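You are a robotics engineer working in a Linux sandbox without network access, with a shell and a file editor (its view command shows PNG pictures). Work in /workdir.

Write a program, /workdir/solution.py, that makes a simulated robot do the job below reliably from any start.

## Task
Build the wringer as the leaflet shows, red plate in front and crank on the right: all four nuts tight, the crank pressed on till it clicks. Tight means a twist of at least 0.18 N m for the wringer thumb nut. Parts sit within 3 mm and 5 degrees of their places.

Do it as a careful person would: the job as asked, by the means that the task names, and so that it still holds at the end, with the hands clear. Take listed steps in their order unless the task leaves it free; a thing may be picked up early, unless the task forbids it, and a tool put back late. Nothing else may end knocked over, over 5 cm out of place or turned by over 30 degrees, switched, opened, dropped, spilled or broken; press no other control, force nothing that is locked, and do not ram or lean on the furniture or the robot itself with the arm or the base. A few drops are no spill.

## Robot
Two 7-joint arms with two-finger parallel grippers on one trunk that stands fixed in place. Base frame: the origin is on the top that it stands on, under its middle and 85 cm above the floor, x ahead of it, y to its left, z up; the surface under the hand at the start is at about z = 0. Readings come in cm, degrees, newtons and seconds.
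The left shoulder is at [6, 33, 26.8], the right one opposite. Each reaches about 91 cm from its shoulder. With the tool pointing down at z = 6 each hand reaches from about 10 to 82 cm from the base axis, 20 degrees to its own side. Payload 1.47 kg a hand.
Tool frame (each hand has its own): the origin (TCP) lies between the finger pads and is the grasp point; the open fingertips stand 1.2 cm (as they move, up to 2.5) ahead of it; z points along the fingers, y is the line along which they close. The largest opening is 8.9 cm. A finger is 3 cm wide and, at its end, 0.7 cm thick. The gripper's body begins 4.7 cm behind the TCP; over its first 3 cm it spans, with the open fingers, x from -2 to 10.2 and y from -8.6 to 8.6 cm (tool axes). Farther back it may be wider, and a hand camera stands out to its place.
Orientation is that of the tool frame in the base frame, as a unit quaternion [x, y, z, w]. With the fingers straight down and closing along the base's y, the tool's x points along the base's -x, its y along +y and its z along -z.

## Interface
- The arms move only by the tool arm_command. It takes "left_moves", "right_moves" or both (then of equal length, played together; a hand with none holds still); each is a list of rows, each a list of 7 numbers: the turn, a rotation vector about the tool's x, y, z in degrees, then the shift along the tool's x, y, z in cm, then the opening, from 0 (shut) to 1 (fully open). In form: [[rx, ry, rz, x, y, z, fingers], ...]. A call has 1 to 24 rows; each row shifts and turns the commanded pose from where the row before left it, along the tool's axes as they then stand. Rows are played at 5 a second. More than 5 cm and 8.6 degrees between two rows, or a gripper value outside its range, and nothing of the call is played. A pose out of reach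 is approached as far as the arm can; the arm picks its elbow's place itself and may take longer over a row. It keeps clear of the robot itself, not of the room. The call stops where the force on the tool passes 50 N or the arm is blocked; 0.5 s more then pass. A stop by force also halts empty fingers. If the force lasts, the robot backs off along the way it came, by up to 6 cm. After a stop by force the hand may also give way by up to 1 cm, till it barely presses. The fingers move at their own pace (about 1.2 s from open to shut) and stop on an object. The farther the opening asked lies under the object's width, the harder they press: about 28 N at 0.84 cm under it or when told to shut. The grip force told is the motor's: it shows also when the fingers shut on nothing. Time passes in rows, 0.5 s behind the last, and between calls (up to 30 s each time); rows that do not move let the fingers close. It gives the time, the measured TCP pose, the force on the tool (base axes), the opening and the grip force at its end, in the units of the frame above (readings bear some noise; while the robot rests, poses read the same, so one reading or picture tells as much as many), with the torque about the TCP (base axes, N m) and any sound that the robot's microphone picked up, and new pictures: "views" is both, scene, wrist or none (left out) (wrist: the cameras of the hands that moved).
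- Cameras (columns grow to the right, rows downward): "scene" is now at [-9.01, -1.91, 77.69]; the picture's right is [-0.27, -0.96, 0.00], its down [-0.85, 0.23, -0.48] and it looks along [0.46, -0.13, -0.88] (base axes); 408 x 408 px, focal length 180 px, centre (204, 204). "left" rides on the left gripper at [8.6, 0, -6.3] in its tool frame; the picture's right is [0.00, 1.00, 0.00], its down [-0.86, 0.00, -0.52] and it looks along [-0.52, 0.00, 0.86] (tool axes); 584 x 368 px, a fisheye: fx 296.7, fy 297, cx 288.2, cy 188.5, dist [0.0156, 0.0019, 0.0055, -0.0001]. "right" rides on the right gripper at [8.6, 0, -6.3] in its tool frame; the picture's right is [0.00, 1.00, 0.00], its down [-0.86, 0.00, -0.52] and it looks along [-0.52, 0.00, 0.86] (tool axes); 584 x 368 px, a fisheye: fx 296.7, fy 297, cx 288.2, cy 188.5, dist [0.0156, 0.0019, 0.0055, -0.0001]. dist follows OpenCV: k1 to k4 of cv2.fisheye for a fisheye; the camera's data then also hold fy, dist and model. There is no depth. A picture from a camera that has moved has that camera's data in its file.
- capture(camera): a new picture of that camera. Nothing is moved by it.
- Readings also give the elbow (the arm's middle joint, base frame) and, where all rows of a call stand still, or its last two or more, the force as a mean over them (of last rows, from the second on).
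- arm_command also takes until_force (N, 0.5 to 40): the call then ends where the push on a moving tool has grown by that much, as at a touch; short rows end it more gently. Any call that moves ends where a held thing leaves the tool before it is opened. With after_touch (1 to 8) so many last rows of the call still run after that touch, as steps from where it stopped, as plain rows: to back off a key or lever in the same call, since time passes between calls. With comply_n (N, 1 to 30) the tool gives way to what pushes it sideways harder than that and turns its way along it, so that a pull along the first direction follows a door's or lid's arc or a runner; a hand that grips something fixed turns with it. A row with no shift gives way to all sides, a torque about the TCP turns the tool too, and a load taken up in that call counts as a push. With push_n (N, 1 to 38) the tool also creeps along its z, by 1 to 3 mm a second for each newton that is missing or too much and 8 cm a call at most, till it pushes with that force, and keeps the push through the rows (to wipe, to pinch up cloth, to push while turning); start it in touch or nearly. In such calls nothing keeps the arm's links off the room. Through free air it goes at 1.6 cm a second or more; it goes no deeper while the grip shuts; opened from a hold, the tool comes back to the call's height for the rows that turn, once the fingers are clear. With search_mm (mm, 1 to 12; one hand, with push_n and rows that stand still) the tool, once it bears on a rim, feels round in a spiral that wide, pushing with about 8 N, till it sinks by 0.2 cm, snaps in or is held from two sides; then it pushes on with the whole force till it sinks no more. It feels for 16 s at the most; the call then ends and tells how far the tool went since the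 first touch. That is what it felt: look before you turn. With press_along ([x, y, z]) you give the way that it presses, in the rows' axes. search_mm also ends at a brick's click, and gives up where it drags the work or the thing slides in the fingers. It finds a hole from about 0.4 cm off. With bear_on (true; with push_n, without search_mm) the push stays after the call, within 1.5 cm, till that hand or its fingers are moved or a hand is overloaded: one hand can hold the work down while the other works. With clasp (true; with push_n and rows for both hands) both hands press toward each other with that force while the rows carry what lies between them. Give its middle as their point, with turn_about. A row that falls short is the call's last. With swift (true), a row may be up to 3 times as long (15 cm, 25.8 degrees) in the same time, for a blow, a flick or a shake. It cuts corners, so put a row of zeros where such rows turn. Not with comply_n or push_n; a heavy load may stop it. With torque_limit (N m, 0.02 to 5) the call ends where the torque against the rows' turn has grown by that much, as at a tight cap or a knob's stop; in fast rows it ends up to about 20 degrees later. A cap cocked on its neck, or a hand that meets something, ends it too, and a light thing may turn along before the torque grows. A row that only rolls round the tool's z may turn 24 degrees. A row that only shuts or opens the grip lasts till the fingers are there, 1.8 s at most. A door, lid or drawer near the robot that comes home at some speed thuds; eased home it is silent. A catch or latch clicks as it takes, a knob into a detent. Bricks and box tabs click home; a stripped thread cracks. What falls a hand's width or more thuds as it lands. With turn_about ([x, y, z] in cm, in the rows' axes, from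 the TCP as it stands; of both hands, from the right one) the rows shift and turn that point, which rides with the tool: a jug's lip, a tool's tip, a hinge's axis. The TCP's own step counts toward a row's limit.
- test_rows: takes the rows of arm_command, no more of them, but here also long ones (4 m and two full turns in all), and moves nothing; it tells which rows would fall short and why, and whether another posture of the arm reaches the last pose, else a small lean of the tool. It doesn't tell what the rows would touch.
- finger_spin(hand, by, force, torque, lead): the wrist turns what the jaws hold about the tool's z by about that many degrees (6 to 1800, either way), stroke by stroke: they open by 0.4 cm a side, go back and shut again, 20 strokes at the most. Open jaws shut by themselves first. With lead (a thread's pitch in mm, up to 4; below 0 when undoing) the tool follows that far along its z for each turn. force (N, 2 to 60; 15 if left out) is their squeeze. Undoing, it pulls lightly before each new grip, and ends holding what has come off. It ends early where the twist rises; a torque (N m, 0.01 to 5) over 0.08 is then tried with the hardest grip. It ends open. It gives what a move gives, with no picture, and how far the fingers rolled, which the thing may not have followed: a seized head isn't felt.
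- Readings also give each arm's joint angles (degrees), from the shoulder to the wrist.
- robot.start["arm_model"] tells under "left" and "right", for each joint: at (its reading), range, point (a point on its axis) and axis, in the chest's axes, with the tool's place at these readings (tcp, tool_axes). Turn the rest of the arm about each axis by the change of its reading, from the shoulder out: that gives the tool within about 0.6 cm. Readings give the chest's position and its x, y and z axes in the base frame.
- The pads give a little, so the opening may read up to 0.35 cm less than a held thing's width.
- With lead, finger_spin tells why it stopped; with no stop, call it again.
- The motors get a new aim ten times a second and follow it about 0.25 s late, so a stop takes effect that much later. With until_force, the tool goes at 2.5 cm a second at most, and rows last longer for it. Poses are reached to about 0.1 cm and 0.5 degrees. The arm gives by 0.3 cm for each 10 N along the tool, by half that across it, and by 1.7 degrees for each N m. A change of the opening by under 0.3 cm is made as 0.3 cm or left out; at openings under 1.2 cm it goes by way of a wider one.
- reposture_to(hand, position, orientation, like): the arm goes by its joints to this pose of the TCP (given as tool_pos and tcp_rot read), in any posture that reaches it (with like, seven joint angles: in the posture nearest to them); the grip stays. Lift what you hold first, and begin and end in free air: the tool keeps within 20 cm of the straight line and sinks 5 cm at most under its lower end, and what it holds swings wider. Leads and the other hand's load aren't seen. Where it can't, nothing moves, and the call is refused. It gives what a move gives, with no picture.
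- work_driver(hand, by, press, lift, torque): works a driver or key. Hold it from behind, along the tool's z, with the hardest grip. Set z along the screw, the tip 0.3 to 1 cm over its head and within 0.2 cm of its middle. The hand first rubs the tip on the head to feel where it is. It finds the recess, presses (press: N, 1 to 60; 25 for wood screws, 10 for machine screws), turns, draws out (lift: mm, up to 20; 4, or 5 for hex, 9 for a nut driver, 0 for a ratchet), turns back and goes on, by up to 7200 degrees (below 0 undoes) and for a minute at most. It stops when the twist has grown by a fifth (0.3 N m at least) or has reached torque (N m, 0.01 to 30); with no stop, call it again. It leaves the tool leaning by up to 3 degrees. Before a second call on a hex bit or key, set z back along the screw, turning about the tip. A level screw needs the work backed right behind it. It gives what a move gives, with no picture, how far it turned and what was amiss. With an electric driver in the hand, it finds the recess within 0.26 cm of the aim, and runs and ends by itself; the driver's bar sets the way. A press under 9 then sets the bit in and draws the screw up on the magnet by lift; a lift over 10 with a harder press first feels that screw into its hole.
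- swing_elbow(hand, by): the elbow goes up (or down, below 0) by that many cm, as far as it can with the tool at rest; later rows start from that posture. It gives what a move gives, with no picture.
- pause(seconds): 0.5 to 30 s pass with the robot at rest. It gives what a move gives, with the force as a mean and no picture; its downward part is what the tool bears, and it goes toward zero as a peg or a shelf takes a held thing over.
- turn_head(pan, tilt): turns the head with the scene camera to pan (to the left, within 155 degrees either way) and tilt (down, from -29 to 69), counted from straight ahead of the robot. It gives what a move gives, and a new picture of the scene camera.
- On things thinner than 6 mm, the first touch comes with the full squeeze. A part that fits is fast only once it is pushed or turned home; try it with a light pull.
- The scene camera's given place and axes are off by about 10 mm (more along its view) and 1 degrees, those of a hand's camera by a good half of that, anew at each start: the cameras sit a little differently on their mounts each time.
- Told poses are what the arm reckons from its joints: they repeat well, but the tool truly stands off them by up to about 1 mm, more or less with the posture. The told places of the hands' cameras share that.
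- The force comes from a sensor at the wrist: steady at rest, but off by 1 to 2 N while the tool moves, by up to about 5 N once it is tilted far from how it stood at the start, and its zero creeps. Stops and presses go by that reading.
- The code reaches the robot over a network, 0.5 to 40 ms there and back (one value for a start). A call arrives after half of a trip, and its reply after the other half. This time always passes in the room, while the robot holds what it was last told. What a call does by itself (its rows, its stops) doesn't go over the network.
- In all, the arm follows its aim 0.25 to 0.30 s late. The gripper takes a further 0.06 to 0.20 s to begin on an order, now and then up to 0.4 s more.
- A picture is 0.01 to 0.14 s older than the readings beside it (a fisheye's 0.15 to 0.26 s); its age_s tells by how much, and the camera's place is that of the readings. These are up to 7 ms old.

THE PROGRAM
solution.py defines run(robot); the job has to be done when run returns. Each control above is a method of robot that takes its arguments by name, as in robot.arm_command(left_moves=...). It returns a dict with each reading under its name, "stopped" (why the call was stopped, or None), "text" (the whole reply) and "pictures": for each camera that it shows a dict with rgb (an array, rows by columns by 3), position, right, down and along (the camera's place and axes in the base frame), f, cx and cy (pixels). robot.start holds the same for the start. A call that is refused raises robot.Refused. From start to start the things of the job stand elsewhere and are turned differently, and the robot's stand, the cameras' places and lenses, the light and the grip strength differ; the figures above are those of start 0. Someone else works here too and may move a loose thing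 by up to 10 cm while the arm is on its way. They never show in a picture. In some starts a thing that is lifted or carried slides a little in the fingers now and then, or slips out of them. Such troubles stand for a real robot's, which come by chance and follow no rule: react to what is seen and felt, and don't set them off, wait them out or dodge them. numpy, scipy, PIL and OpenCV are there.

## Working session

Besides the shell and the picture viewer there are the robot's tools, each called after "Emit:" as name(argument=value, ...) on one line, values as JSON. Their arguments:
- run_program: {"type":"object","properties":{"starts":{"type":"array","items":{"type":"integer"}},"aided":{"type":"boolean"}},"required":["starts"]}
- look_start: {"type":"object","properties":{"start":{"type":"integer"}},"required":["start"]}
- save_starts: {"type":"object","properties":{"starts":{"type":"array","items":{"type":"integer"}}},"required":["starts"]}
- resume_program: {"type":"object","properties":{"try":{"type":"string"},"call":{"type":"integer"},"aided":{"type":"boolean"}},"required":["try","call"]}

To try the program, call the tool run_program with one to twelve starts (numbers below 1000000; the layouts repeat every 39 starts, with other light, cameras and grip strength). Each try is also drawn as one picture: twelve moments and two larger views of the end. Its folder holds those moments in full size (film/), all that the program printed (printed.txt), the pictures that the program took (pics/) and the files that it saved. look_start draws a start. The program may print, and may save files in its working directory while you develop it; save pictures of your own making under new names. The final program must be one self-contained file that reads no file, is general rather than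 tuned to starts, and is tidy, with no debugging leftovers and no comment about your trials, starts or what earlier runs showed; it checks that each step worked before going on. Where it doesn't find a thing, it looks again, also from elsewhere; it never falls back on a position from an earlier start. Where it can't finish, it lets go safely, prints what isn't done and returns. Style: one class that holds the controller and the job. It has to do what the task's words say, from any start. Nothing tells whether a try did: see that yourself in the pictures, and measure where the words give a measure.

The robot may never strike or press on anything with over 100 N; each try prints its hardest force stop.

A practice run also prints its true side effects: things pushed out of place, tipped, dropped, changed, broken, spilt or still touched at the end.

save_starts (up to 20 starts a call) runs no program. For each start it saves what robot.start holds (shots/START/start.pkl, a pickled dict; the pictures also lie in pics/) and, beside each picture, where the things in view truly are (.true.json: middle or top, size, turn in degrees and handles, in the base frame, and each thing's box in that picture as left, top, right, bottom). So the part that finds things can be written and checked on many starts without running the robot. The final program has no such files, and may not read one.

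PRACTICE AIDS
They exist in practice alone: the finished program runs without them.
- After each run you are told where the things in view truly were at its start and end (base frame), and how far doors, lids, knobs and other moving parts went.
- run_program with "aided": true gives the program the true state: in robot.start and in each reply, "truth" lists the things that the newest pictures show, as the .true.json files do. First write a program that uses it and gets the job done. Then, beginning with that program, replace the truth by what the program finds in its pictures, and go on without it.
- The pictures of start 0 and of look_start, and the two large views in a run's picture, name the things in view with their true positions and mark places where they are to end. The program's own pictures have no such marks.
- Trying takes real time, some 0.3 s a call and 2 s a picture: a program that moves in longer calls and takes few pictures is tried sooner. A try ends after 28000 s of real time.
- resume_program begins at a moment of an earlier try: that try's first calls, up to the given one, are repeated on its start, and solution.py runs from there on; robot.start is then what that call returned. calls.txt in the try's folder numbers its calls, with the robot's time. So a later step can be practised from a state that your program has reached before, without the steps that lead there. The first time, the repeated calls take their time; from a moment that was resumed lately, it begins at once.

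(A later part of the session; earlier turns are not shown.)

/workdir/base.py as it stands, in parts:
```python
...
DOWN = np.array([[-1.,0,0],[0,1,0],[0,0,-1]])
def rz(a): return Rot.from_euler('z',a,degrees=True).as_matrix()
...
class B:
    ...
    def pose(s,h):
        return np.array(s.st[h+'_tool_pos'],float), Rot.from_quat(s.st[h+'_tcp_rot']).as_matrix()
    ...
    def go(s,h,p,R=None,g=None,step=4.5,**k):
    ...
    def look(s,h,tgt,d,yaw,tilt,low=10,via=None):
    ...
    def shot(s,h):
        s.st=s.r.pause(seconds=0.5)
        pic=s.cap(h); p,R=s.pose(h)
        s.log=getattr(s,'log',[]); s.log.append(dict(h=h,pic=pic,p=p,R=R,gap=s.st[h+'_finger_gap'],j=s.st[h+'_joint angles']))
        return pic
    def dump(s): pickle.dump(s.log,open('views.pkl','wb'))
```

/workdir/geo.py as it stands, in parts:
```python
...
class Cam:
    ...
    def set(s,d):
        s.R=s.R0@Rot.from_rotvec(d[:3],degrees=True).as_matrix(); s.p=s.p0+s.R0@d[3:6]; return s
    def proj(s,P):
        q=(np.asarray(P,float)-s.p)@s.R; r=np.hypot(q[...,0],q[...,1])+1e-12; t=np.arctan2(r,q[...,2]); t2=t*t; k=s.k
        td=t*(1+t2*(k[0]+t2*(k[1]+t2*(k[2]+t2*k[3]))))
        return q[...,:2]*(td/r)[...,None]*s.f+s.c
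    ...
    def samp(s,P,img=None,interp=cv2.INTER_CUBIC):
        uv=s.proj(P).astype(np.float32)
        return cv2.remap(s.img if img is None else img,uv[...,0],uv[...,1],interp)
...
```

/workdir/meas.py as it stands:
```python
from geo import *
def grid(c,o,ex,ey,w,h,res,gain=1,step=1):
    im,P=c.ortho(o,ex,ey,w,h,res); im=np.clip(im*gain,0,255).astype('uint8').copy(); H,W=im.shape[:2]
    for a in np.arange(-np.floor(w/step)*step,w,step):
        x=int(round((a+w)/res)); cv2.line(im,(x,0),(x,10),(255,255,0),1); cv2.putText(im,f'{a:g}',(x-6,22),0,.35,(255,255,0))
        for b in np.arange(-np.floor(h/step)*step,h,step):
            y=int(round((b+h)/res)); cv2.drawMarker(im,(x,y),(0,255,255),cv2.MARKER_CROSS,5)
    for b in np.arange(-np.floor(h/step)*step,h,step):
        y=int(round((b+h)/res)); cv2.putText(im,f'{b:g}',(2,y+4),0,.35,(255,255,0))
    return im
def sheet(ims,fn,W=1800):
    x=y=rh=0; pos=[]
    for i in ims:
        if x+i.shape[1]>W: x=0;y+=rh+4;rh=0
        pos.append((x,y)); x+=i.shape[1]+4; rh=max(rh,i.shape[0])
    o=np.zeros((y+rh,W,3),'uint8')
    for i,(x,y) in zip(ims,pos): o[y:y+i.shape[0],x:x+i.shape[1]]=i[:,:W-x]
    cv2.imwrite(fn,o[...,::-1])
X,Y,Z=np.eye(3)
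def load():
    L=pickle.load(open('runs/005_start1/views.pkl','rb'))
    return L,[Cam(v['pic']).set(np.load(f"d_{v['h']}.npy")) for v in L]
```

View /workdir/v/a.png

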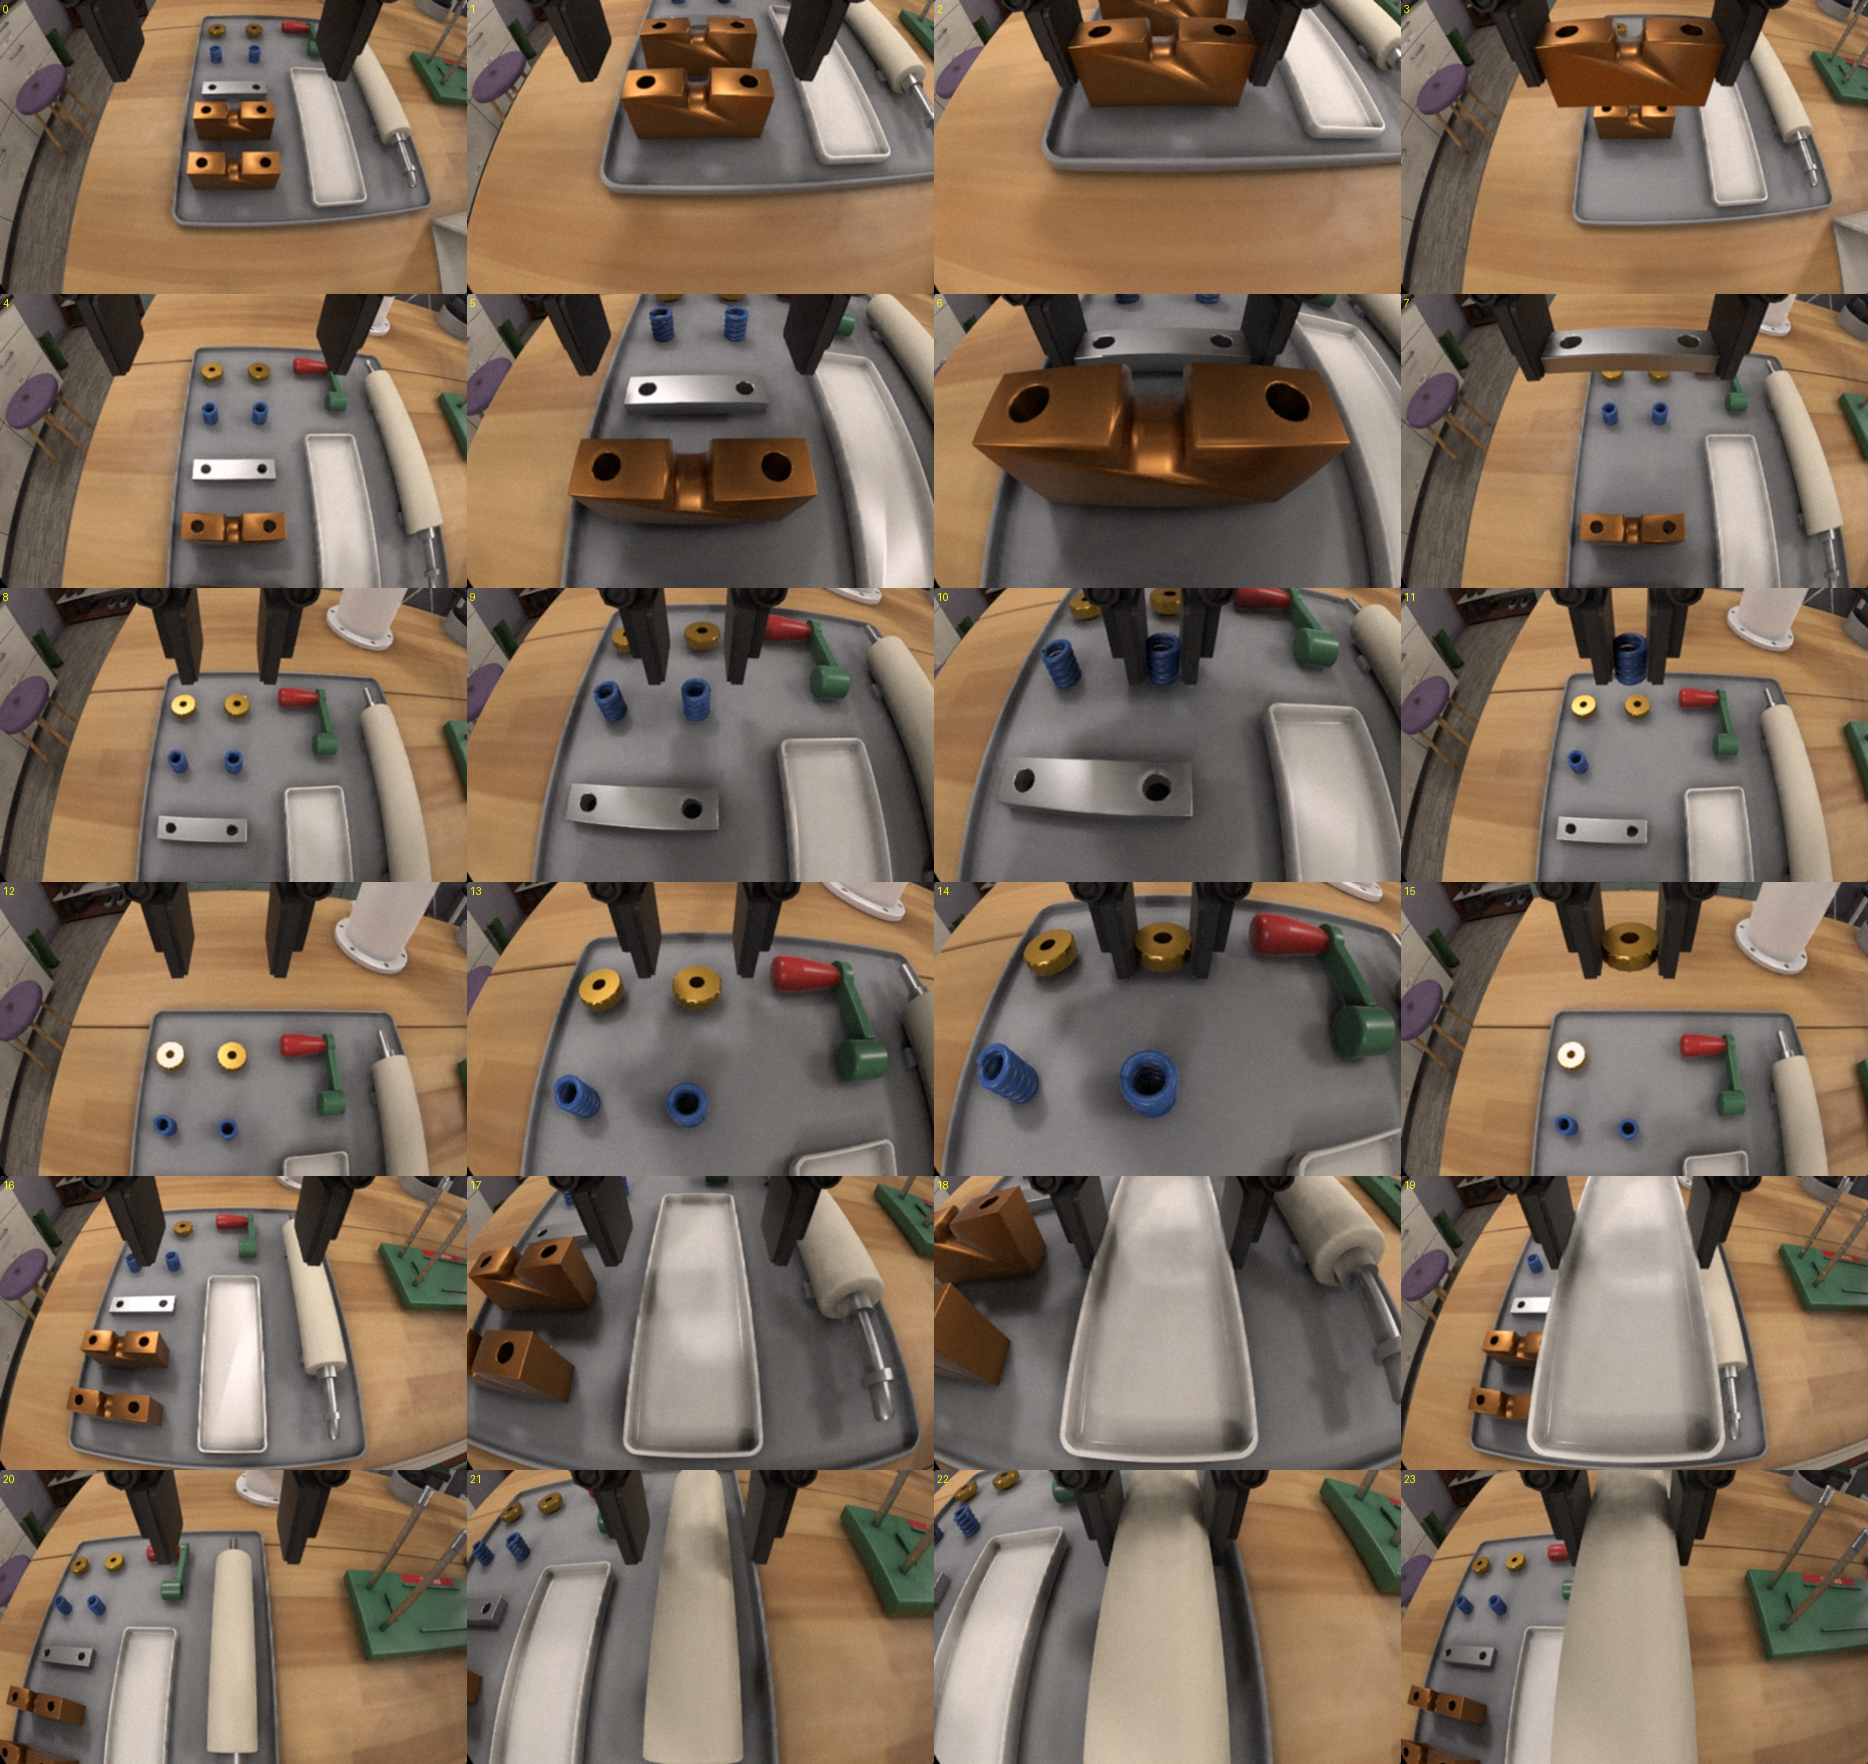

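```bash
cd /workdir; cat > e4.py <<'E'
def run(robot):
    b=B(robot); np.set_printoptions(precision=3,suppress=True,linewidth=200)
    h='right'; R=rz(90)@DOWN
    b.go('left',[35,25,32],rz(90)@DOWN); b.go('left',[35,25,32],rz(180)@DOWN)
    b.go(h,[35,-45,30],R); b.go(h,[32,-24,24],R)
    def rd():
        p,Q=b.pose(h); return np.r_[p-[32,-24,24],Rot.from_matrix(Q@R.T).as_rotvec(degrees=True)]
    def mv(*rows): b.st=robot.arm_command(right_moves=[list(r)+[1] for r in rows])
    for ax,d in ((3,.02),(4,.02),(2,.1)):
        out=[]
        for k in list(range(8))+list(range(6,-1,-1)):
            r=np.zeros(6); r[ax]=d*k; r[5]=1
            mv(r); out.append(rd()); r2=-r; mv(r2)
        out=np.array(out); print('axis',ax); print(out[:,[0,1,5]].T)
    out=[]
    for k in range(14): mv([0,0,0,0,0,.25]); out.append(rd())
    print(np.array(out).T)
    mv([0,0,0,0,0,-3.5])
    out=[]
    for k in range(14): mv([0,0,.1,0,0,0]); out.append(rd()); out[-1][4]=b.st['right_joint angles'][6]
    print(np.array(out)[:,4:].T)
    b.go(h,[38,-20,30],rz(180)@DOWN)
    for g in (.85,.25):
      b.go(h,[38,-20,30],rz(180)@DOWN,g=g); b.st=robot.arm_command(right_moves=[[0,0,0,0,0,0,g]]); b.shot(h)
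      b.look('left',[40,-20,36],32,270,45,low=0); 
      b.go(h,[38,-20,30],rz(90)@DOWN); b.shot(h); b.shot('left')
      b.go(h,[38,-20,30],rz(270-60)@DOWN); b.go(h,[38,-20,30],rz(270)@DOWN); b.shot(h); b.shot('left')
    b.dump()
E
cat base.py e4.py > solution.py
```

```text
(no output)
```

Emit:
run_program(starts=[1])

```text
start 1: the program ran to its end; ended at 146 s after 160 calls; force stops 0; side effects: none; picture: runs/007_start1/film.png
truly, at the start (base frame, cm): wringer bed middle [32.1, -12.6, 7.8], turned -90.0 degrees; bearing block middle [49.0, 25.7, 2.4], turned 0.0 degrees; blue spring middle [31.5, 23.0, 1.5], turned -90.0 degrees; bearing block middle [43.5, 25.7, 2.4], turned 0.0 degrees; blue spring middle [31.5, 28.2, 1.5], turned -90.0 degrees; pressure plate middle [37.7, 25.7, 0.9], turned 0.0 degrees; black roller middle [36.5, 7.5, 2.5], turned -90.0 degrees; bearing block middle [49.0, -57.7, 2.4], turned 0.0 degrees; blue spring middle [31.5, -55.0, 1.5], turned -90.0 degrees; bearing block middle [43.5, -57.7, 2.4], turned 0.0 degrees; blue spring middle [31.5, -60.2, 1.5], turned -90.0 degrees; pressure plate middle [37.7, -57.7, 0.9], turned 0.0 degrees; cream roller middle [37.2, -39.5, 2.5], turned -90.0 degrees; white drip pan middle [43.0, -47.7, 1.0], turned 0.0 degrees; wringer bridge middle [36.5, 15.7, 1.6], turned 0.0 degrees; wringer thumb nut middle [25.0, 22.7, 1.1], turned -90.0 degrees
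truly, at the end (base frame, cm): wringer bed middle [32.1, -12.6, 7.8], turned -90.0 degrees; bearing block middle [49.0, 25.7, 2.4], turned 0.0 degrees; bearing block middle [43.5, 25.7, 2.4], turned 0.0 degrees; pressure plate middle [37.7, 25.7, 0.9], turned 0.0 degrees; black roller middle [36.5, 7.5, 2.5], turned -90.0 degrees; bearing block middle [49.0, -57.7, 2.4], turned 0.0 degrees; blue spring middle [31.5, -55.0, 1.5], turned -90.0 degrees; bearing block middle [43.5, -57.7, 2.4], turned 0.0 degrees; blue spring middle [31.5, -60.2, 1.5], turned -90.0 degrees; pressure plate middle [37.7, -57.7, 0.9], turned 0.0 degrees; cream roller middle [37.2, -39.5, 2.5], turned -90.0 degrees; white drip pan middle [43.0, -47.7, 1.0], turned 0.0 degrees; wringer bridge middle [36.5, 15.7, 1.6], turned 0.0 degrees; wringer thumb nut middle [25.0, -54.7, 1.1], turned -90.0 degrees; wringer thumb nut middle [25.0, -60.4, 1.1], turned -90.0 degrees; wringer crank middle [26.8, -47.6, 1.5], turned 180.0 degrees
axis 3
[[-0.08  -0.1   -0.1   -0.1   -0.09  -0.07  -0.11  -0.09  -0.13  -0.11  -0.07  -0.1   -0.08  -0.08  -0.07 ]
 [-0.05  -0.04  -0.06  -0.15  -0.18  -0.17  -0.17  -0.17  -0.15  -0.17  -0.11  -0.05  -0.09  -0.05  -0.08 ]
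 [ 0.162  0.162  0.162  0.162  0.162  0.162  0.162  0.162  0.162  0.162  0.081  0.162  0.162  0.162  0.081]]
axis 4
[[-0.08  -0.09  -0.13  -0.17  -0.16  -0.17  -0.18  -0.24  -0.17  -0.19  -0.15  -0.14  -0.14  -0.13  -0.04 ]
 [-0.08  -0.1   -0.09  -0.01  -0.06  -0.05  -0.04  -0.03  -0.05  -0.05  -0.06   0.    -0.01  -0.01  -0.06 ]
 [ 0.162  0.162  0.162  0.162  0.162  0.162  0.162  0.162  0.162  0.162  0.162  0.162  0.162  0.162  0.162]]
axis 2
[[-0.03  -0.09  -0.09  -0.07  -0.09  -0.11  -0.07  -0.06  -0.04  -0.07  -0.08  -0.07  -0.09  -0.1   -0.08 ]
 [-0.05  -0.06  -0.04  -0.02  -0.04  -0.05  -0.06  -0.06  -0.06  -0.07  -0.07  -0.08  -0.08  -0.05  -0.04 ]
 [ 0.162  0.162  0.162  0.162 -0.324 -0.324 -0.324 -0.324 -0.324 -0.324 -0.324  0.162  0.162  0.162  0.162]]
[[-0.11  -0.08  -0.08  -0.05  -0.06  -0.09  -0.07  -0.06  -0.08  -0.07  -0.04  -0.06  -0.07  -0.07 ]
 [-0.05  -0.05  -0.04  -0.09  -0.08  -0.09  -0.09  -0.07  -0.08  -0.09  -0.07  -0.06  -0.06  -0.06 ]
 [-0.26  -0.49  -0.7   -0.96  -1.25  -1.44  -1.77  -1.96  -2.2   -2.54  -2.74  -2.96  -3.28  -3.51 ]
 [ 0.081  0.081  0.081  0.081  0.081  0.081  0.081  0.081  0.081  0.081  0.081  0.081  0.081  0.081]
 [-0.243 -0.243 -0.243 -0.243 -0.243 -0.243 -0.243 -0.243 -0.243 -0.243 -0.243 -0.243 -0.243 -0.243]
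 [ 0.162  0.162  0.162  0.162  0.162  0.162  0.162  0.162  0.162  0.162  0.162  0.162  0.162  0.162]]
[[85.1   85.1   85.1   85.5   85.5   85.5   85.5   85.5   86.    85.9   85.9   85.9   85.9   86.4  ]
 [ 0.162  0.162  0.162 -0.324 -0.405 -0.405 -0.405 -0.405 -0.891 -0.891 -0.891 -0.81  -0.81  -1.459]]
```

```bash
cd /workdir; cat > m2.py <<'E'
from meas import *
L=pickle.load(open('runs/007_start1/views.pkl','rb'))
ims=[]
for a,b in((0,1),(2,3),(6,7),(8,9)):
    c=Cam(L[b]['pic']).set(np.load('d_left.npy')); p,R=L[a]['p'],L[a]['R']
    ex=R[:,0] if abs(R[0,0])>.5 else R[:,1]
    ims.append(grid(c,p-R[:,2]*8,ex,R[:,2],12,12,.03,1.3,2))
sheet(ims,'v/a.png',1610)
E
python3 m2.py
```

```text
(no output)
```

View /workdir/v/a.png

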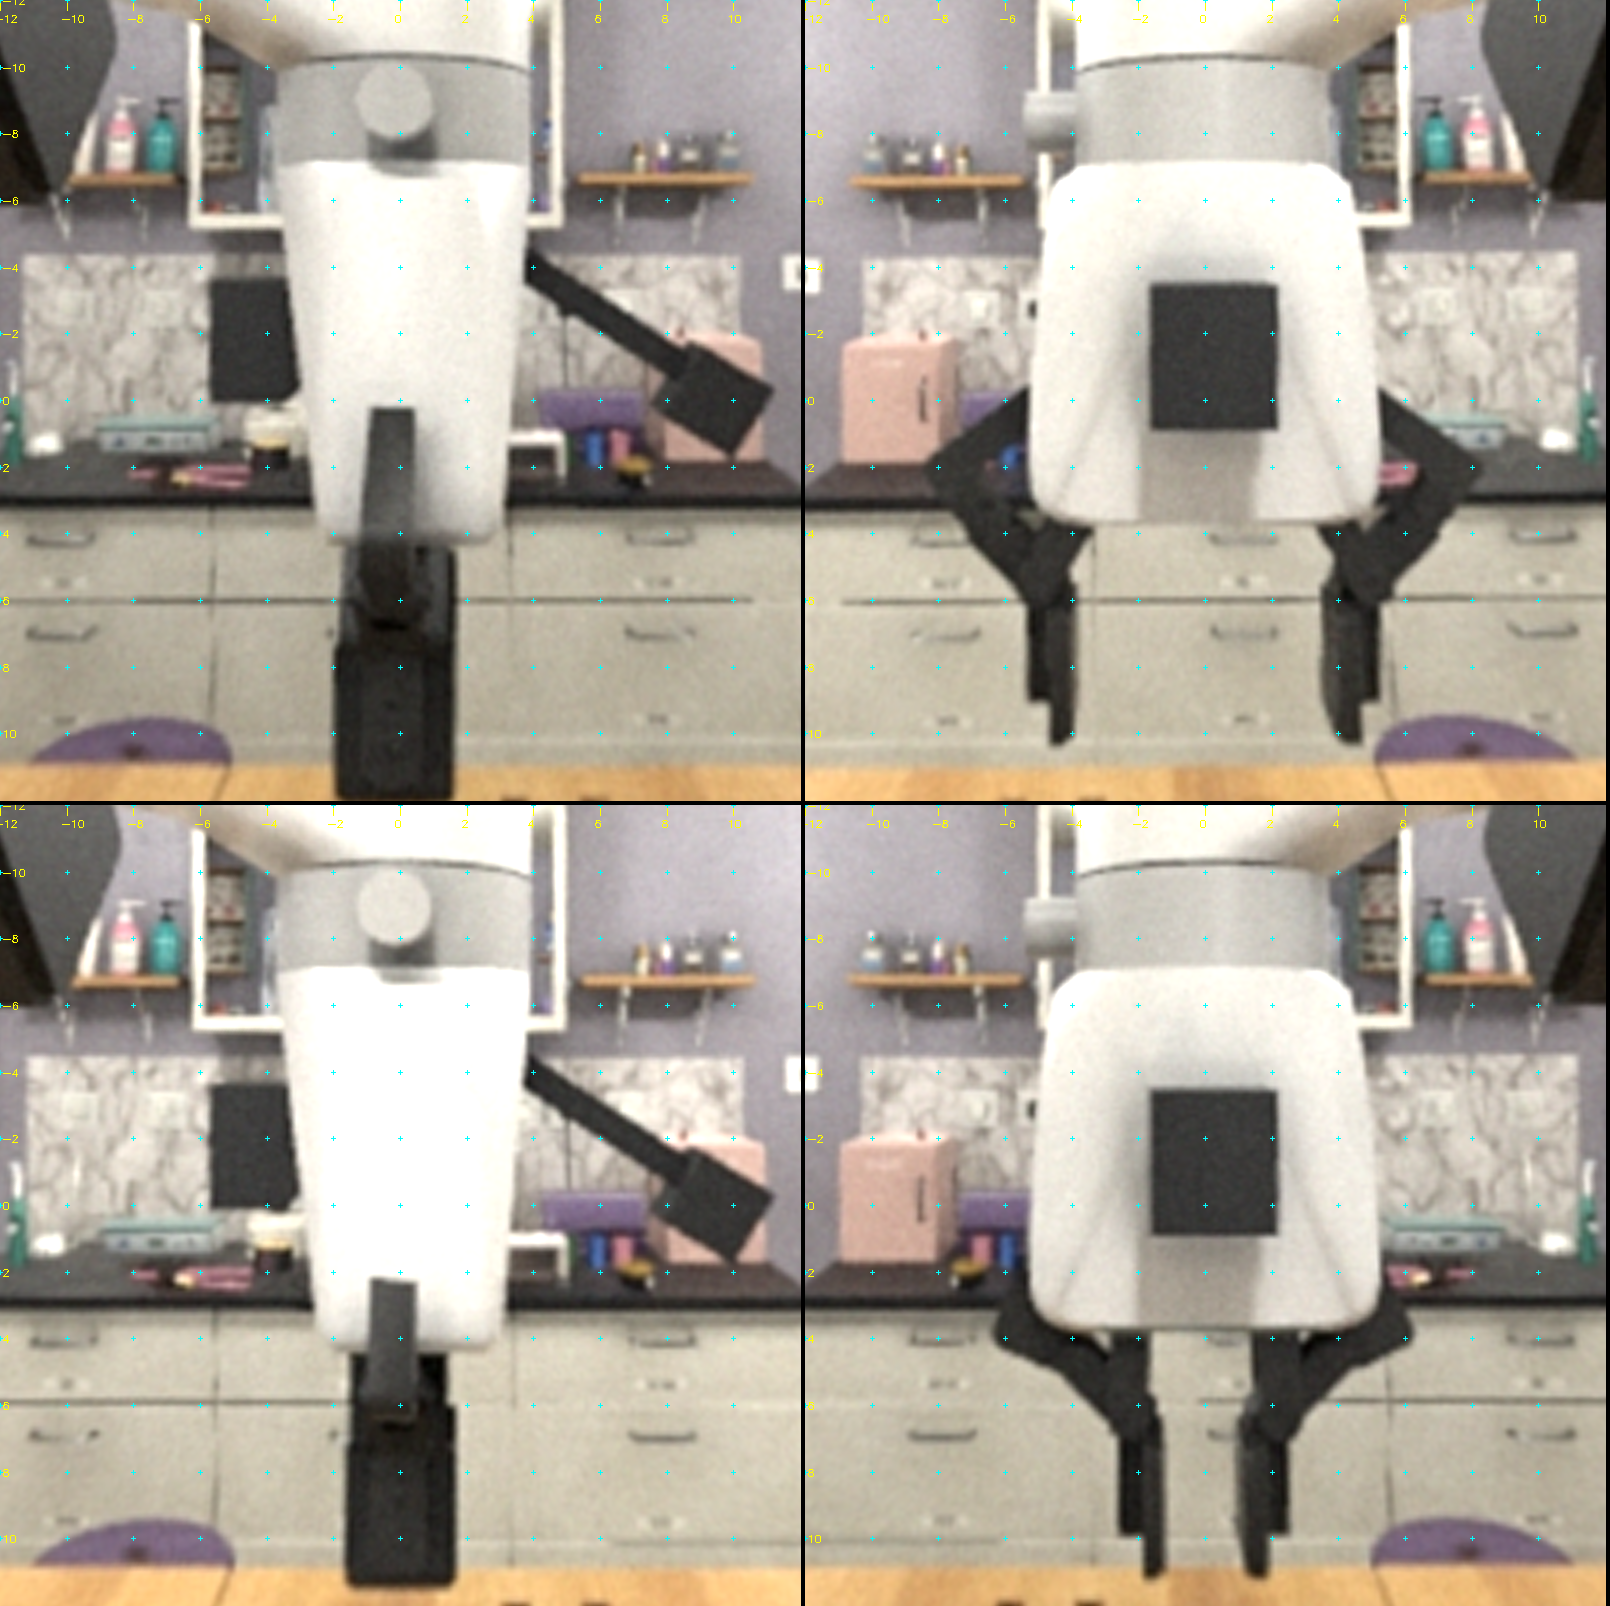

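```bash
cd /workdir; cat > col.py <<'E'
from meas import *
import json
# colour statistics at known places in the start pictures (left camera and right camera)
from collections import defaultdict
S=defaultdict(list)
for s in range(40):
    d=pickle.load(open(f'shots/{s}/start.pkl','rb'))
    for h in ('left','right'):
        c=Cam(d['pictures'][h]); c.img=cv2.GaussianBlur(c.img,(0,0),1)
        T=json.load(open(f'shots/{s}/pics/000_{h}.true.json'))['things']
        def at(P):
            uv=c.proj(P)
            if 20<uv[0]<564 and 5<uv[1]<230: return np.median(c.samp(np.array(P)+np.random.uniform(-.15,.15,(5,5,3))).reshape(-1,3),0)
        ref=[t for t in T if t['name']==('black roller' if h=='left' else 'cream roller')]
        if not ref: continue
        r=np.array(ref[0]['centre']); sg=1 if h=='left' else -1
        g=at(r+[3,4*sg+ (0 if h=='left' else -9),-2.1]) if h=='left' else at(r+[-4.,-9.5,-2.1])
        if g is None: continue
        def add(n,P):
            v=at(P)
            if v is not None:
                w=v/g*g.mean(); S[n].append([np.log((w[0]+5)/(w[1]+5)),np.log((w[1]+5)/(w[2]+5)),np.log(w.mean()/g.mean())])
        S['tray raw'].append([np.log(g[0]/g[1]),np.log(g[1]/g[2]),g.mean()])
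        add('wood',r+[12,-10*sg,-2.5])
        for t in T:
            if 'box' in t and (t['centre'][1]-r[1])*sg>-25: add(t['name'],np.array(t['centre'])+([0,0,-5.8] if 'bed' in t['name'] else 0))
for n,v in S.items(): print(f'{n:18s}',len(v),np.percentile(v,[10,50,90],axis=0).T.round(2).tolist())
L,C=load(); c=C[15]; g=c.samp(np.array([[[33,-49,.4]]]))[0,0]
for n,P in (('red',[23.7,-48,2.5]),('hub',[29.6,-46,2.5]),('nut',[25.8,-54.7,1.8]),('block',[43.5,-56.3,4.3])):
    w=c.samp(np.array([[P]]))[0,0]/g*g.mean(); print(n,np.log((w[0]+5)/(w[1]+5)),np.log((w[1]+5)/(w[2]+5)),np.log(w.mean()/g.mean()))
ims=[grid(C[4],[37,17,1.],X,Y,19,16,.04,1.2,2),grid(C[15],[37,-49,1.],X,Y,19,16,.04,1.2,2),grid(C[25],[53.3,-39,.8],Y,-Z,5,1.5,.015,1.5,.5)]
sheet(ims,'v/a.png',1920)
E
python3 col.py
```

```text
tray raw           71 [[-0.02, 0.02, 0.06], [0.0, 0.04, 0.09], [106.44, 123.78, 145.49]]
wood               57 [[0.23, 0.26, 0.29], [0.37, 0.39, 0.42], [-0.22, -0.1, 0.03]]
wringer bed        21 [[-0.41, -0.4, -0.36], [0.26, 0.27, 0.29], [-0.49, -0.41, -0.23]]
bearing block      114 [[0.32, 0.39, 0.44], [0.34, 0.54, 0.65], [-0.81, -0.52, -0.25]]
blue spring        115 [[-0.35, -0.26, -0.03], [-0.48, -0.4, -0.06], [-0.91, -0.48, 0.05]]
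pressure plate     68 [[-0.04, 0.01, 0.03], [-0.04, -0.0, 0.04], [-0.17, 0.2, 0.68]]
black roller       34 [[0.01, 0.03, 0.03], [-0.01, 0.01, 0.02], [-0.8, -0.66, -0.52]]
wringer bridge     34 [[-0.34, -0.25, -0.11], [0.07, 0.17, 0.26], [-1.1, -0.06, 0.29]]
cream roller       31 [[0.03, 0.04, 0.06], [0.09, 0.1, 0.11], [0.26, 0.46, 0.61]]
white drip pan     29 [[-0.0, 0.01, 0.02], [0.01, 0.03, 0.04], [0.4, 0.52, 0.68]]
wringer thumb nut  2 [[0.02, 0.12, 0.22], [0.06, 0.28, 0.5], [-0.65, -0.27, 0.1]]
red 1.0682769 0.114364855 -0.3547855
hub -0.44947928 0.3018817 -0.35436156
nut -0.028903542 0.1251909 0.5981544
block 0.4384737 0.6800272 -0.55481523
```

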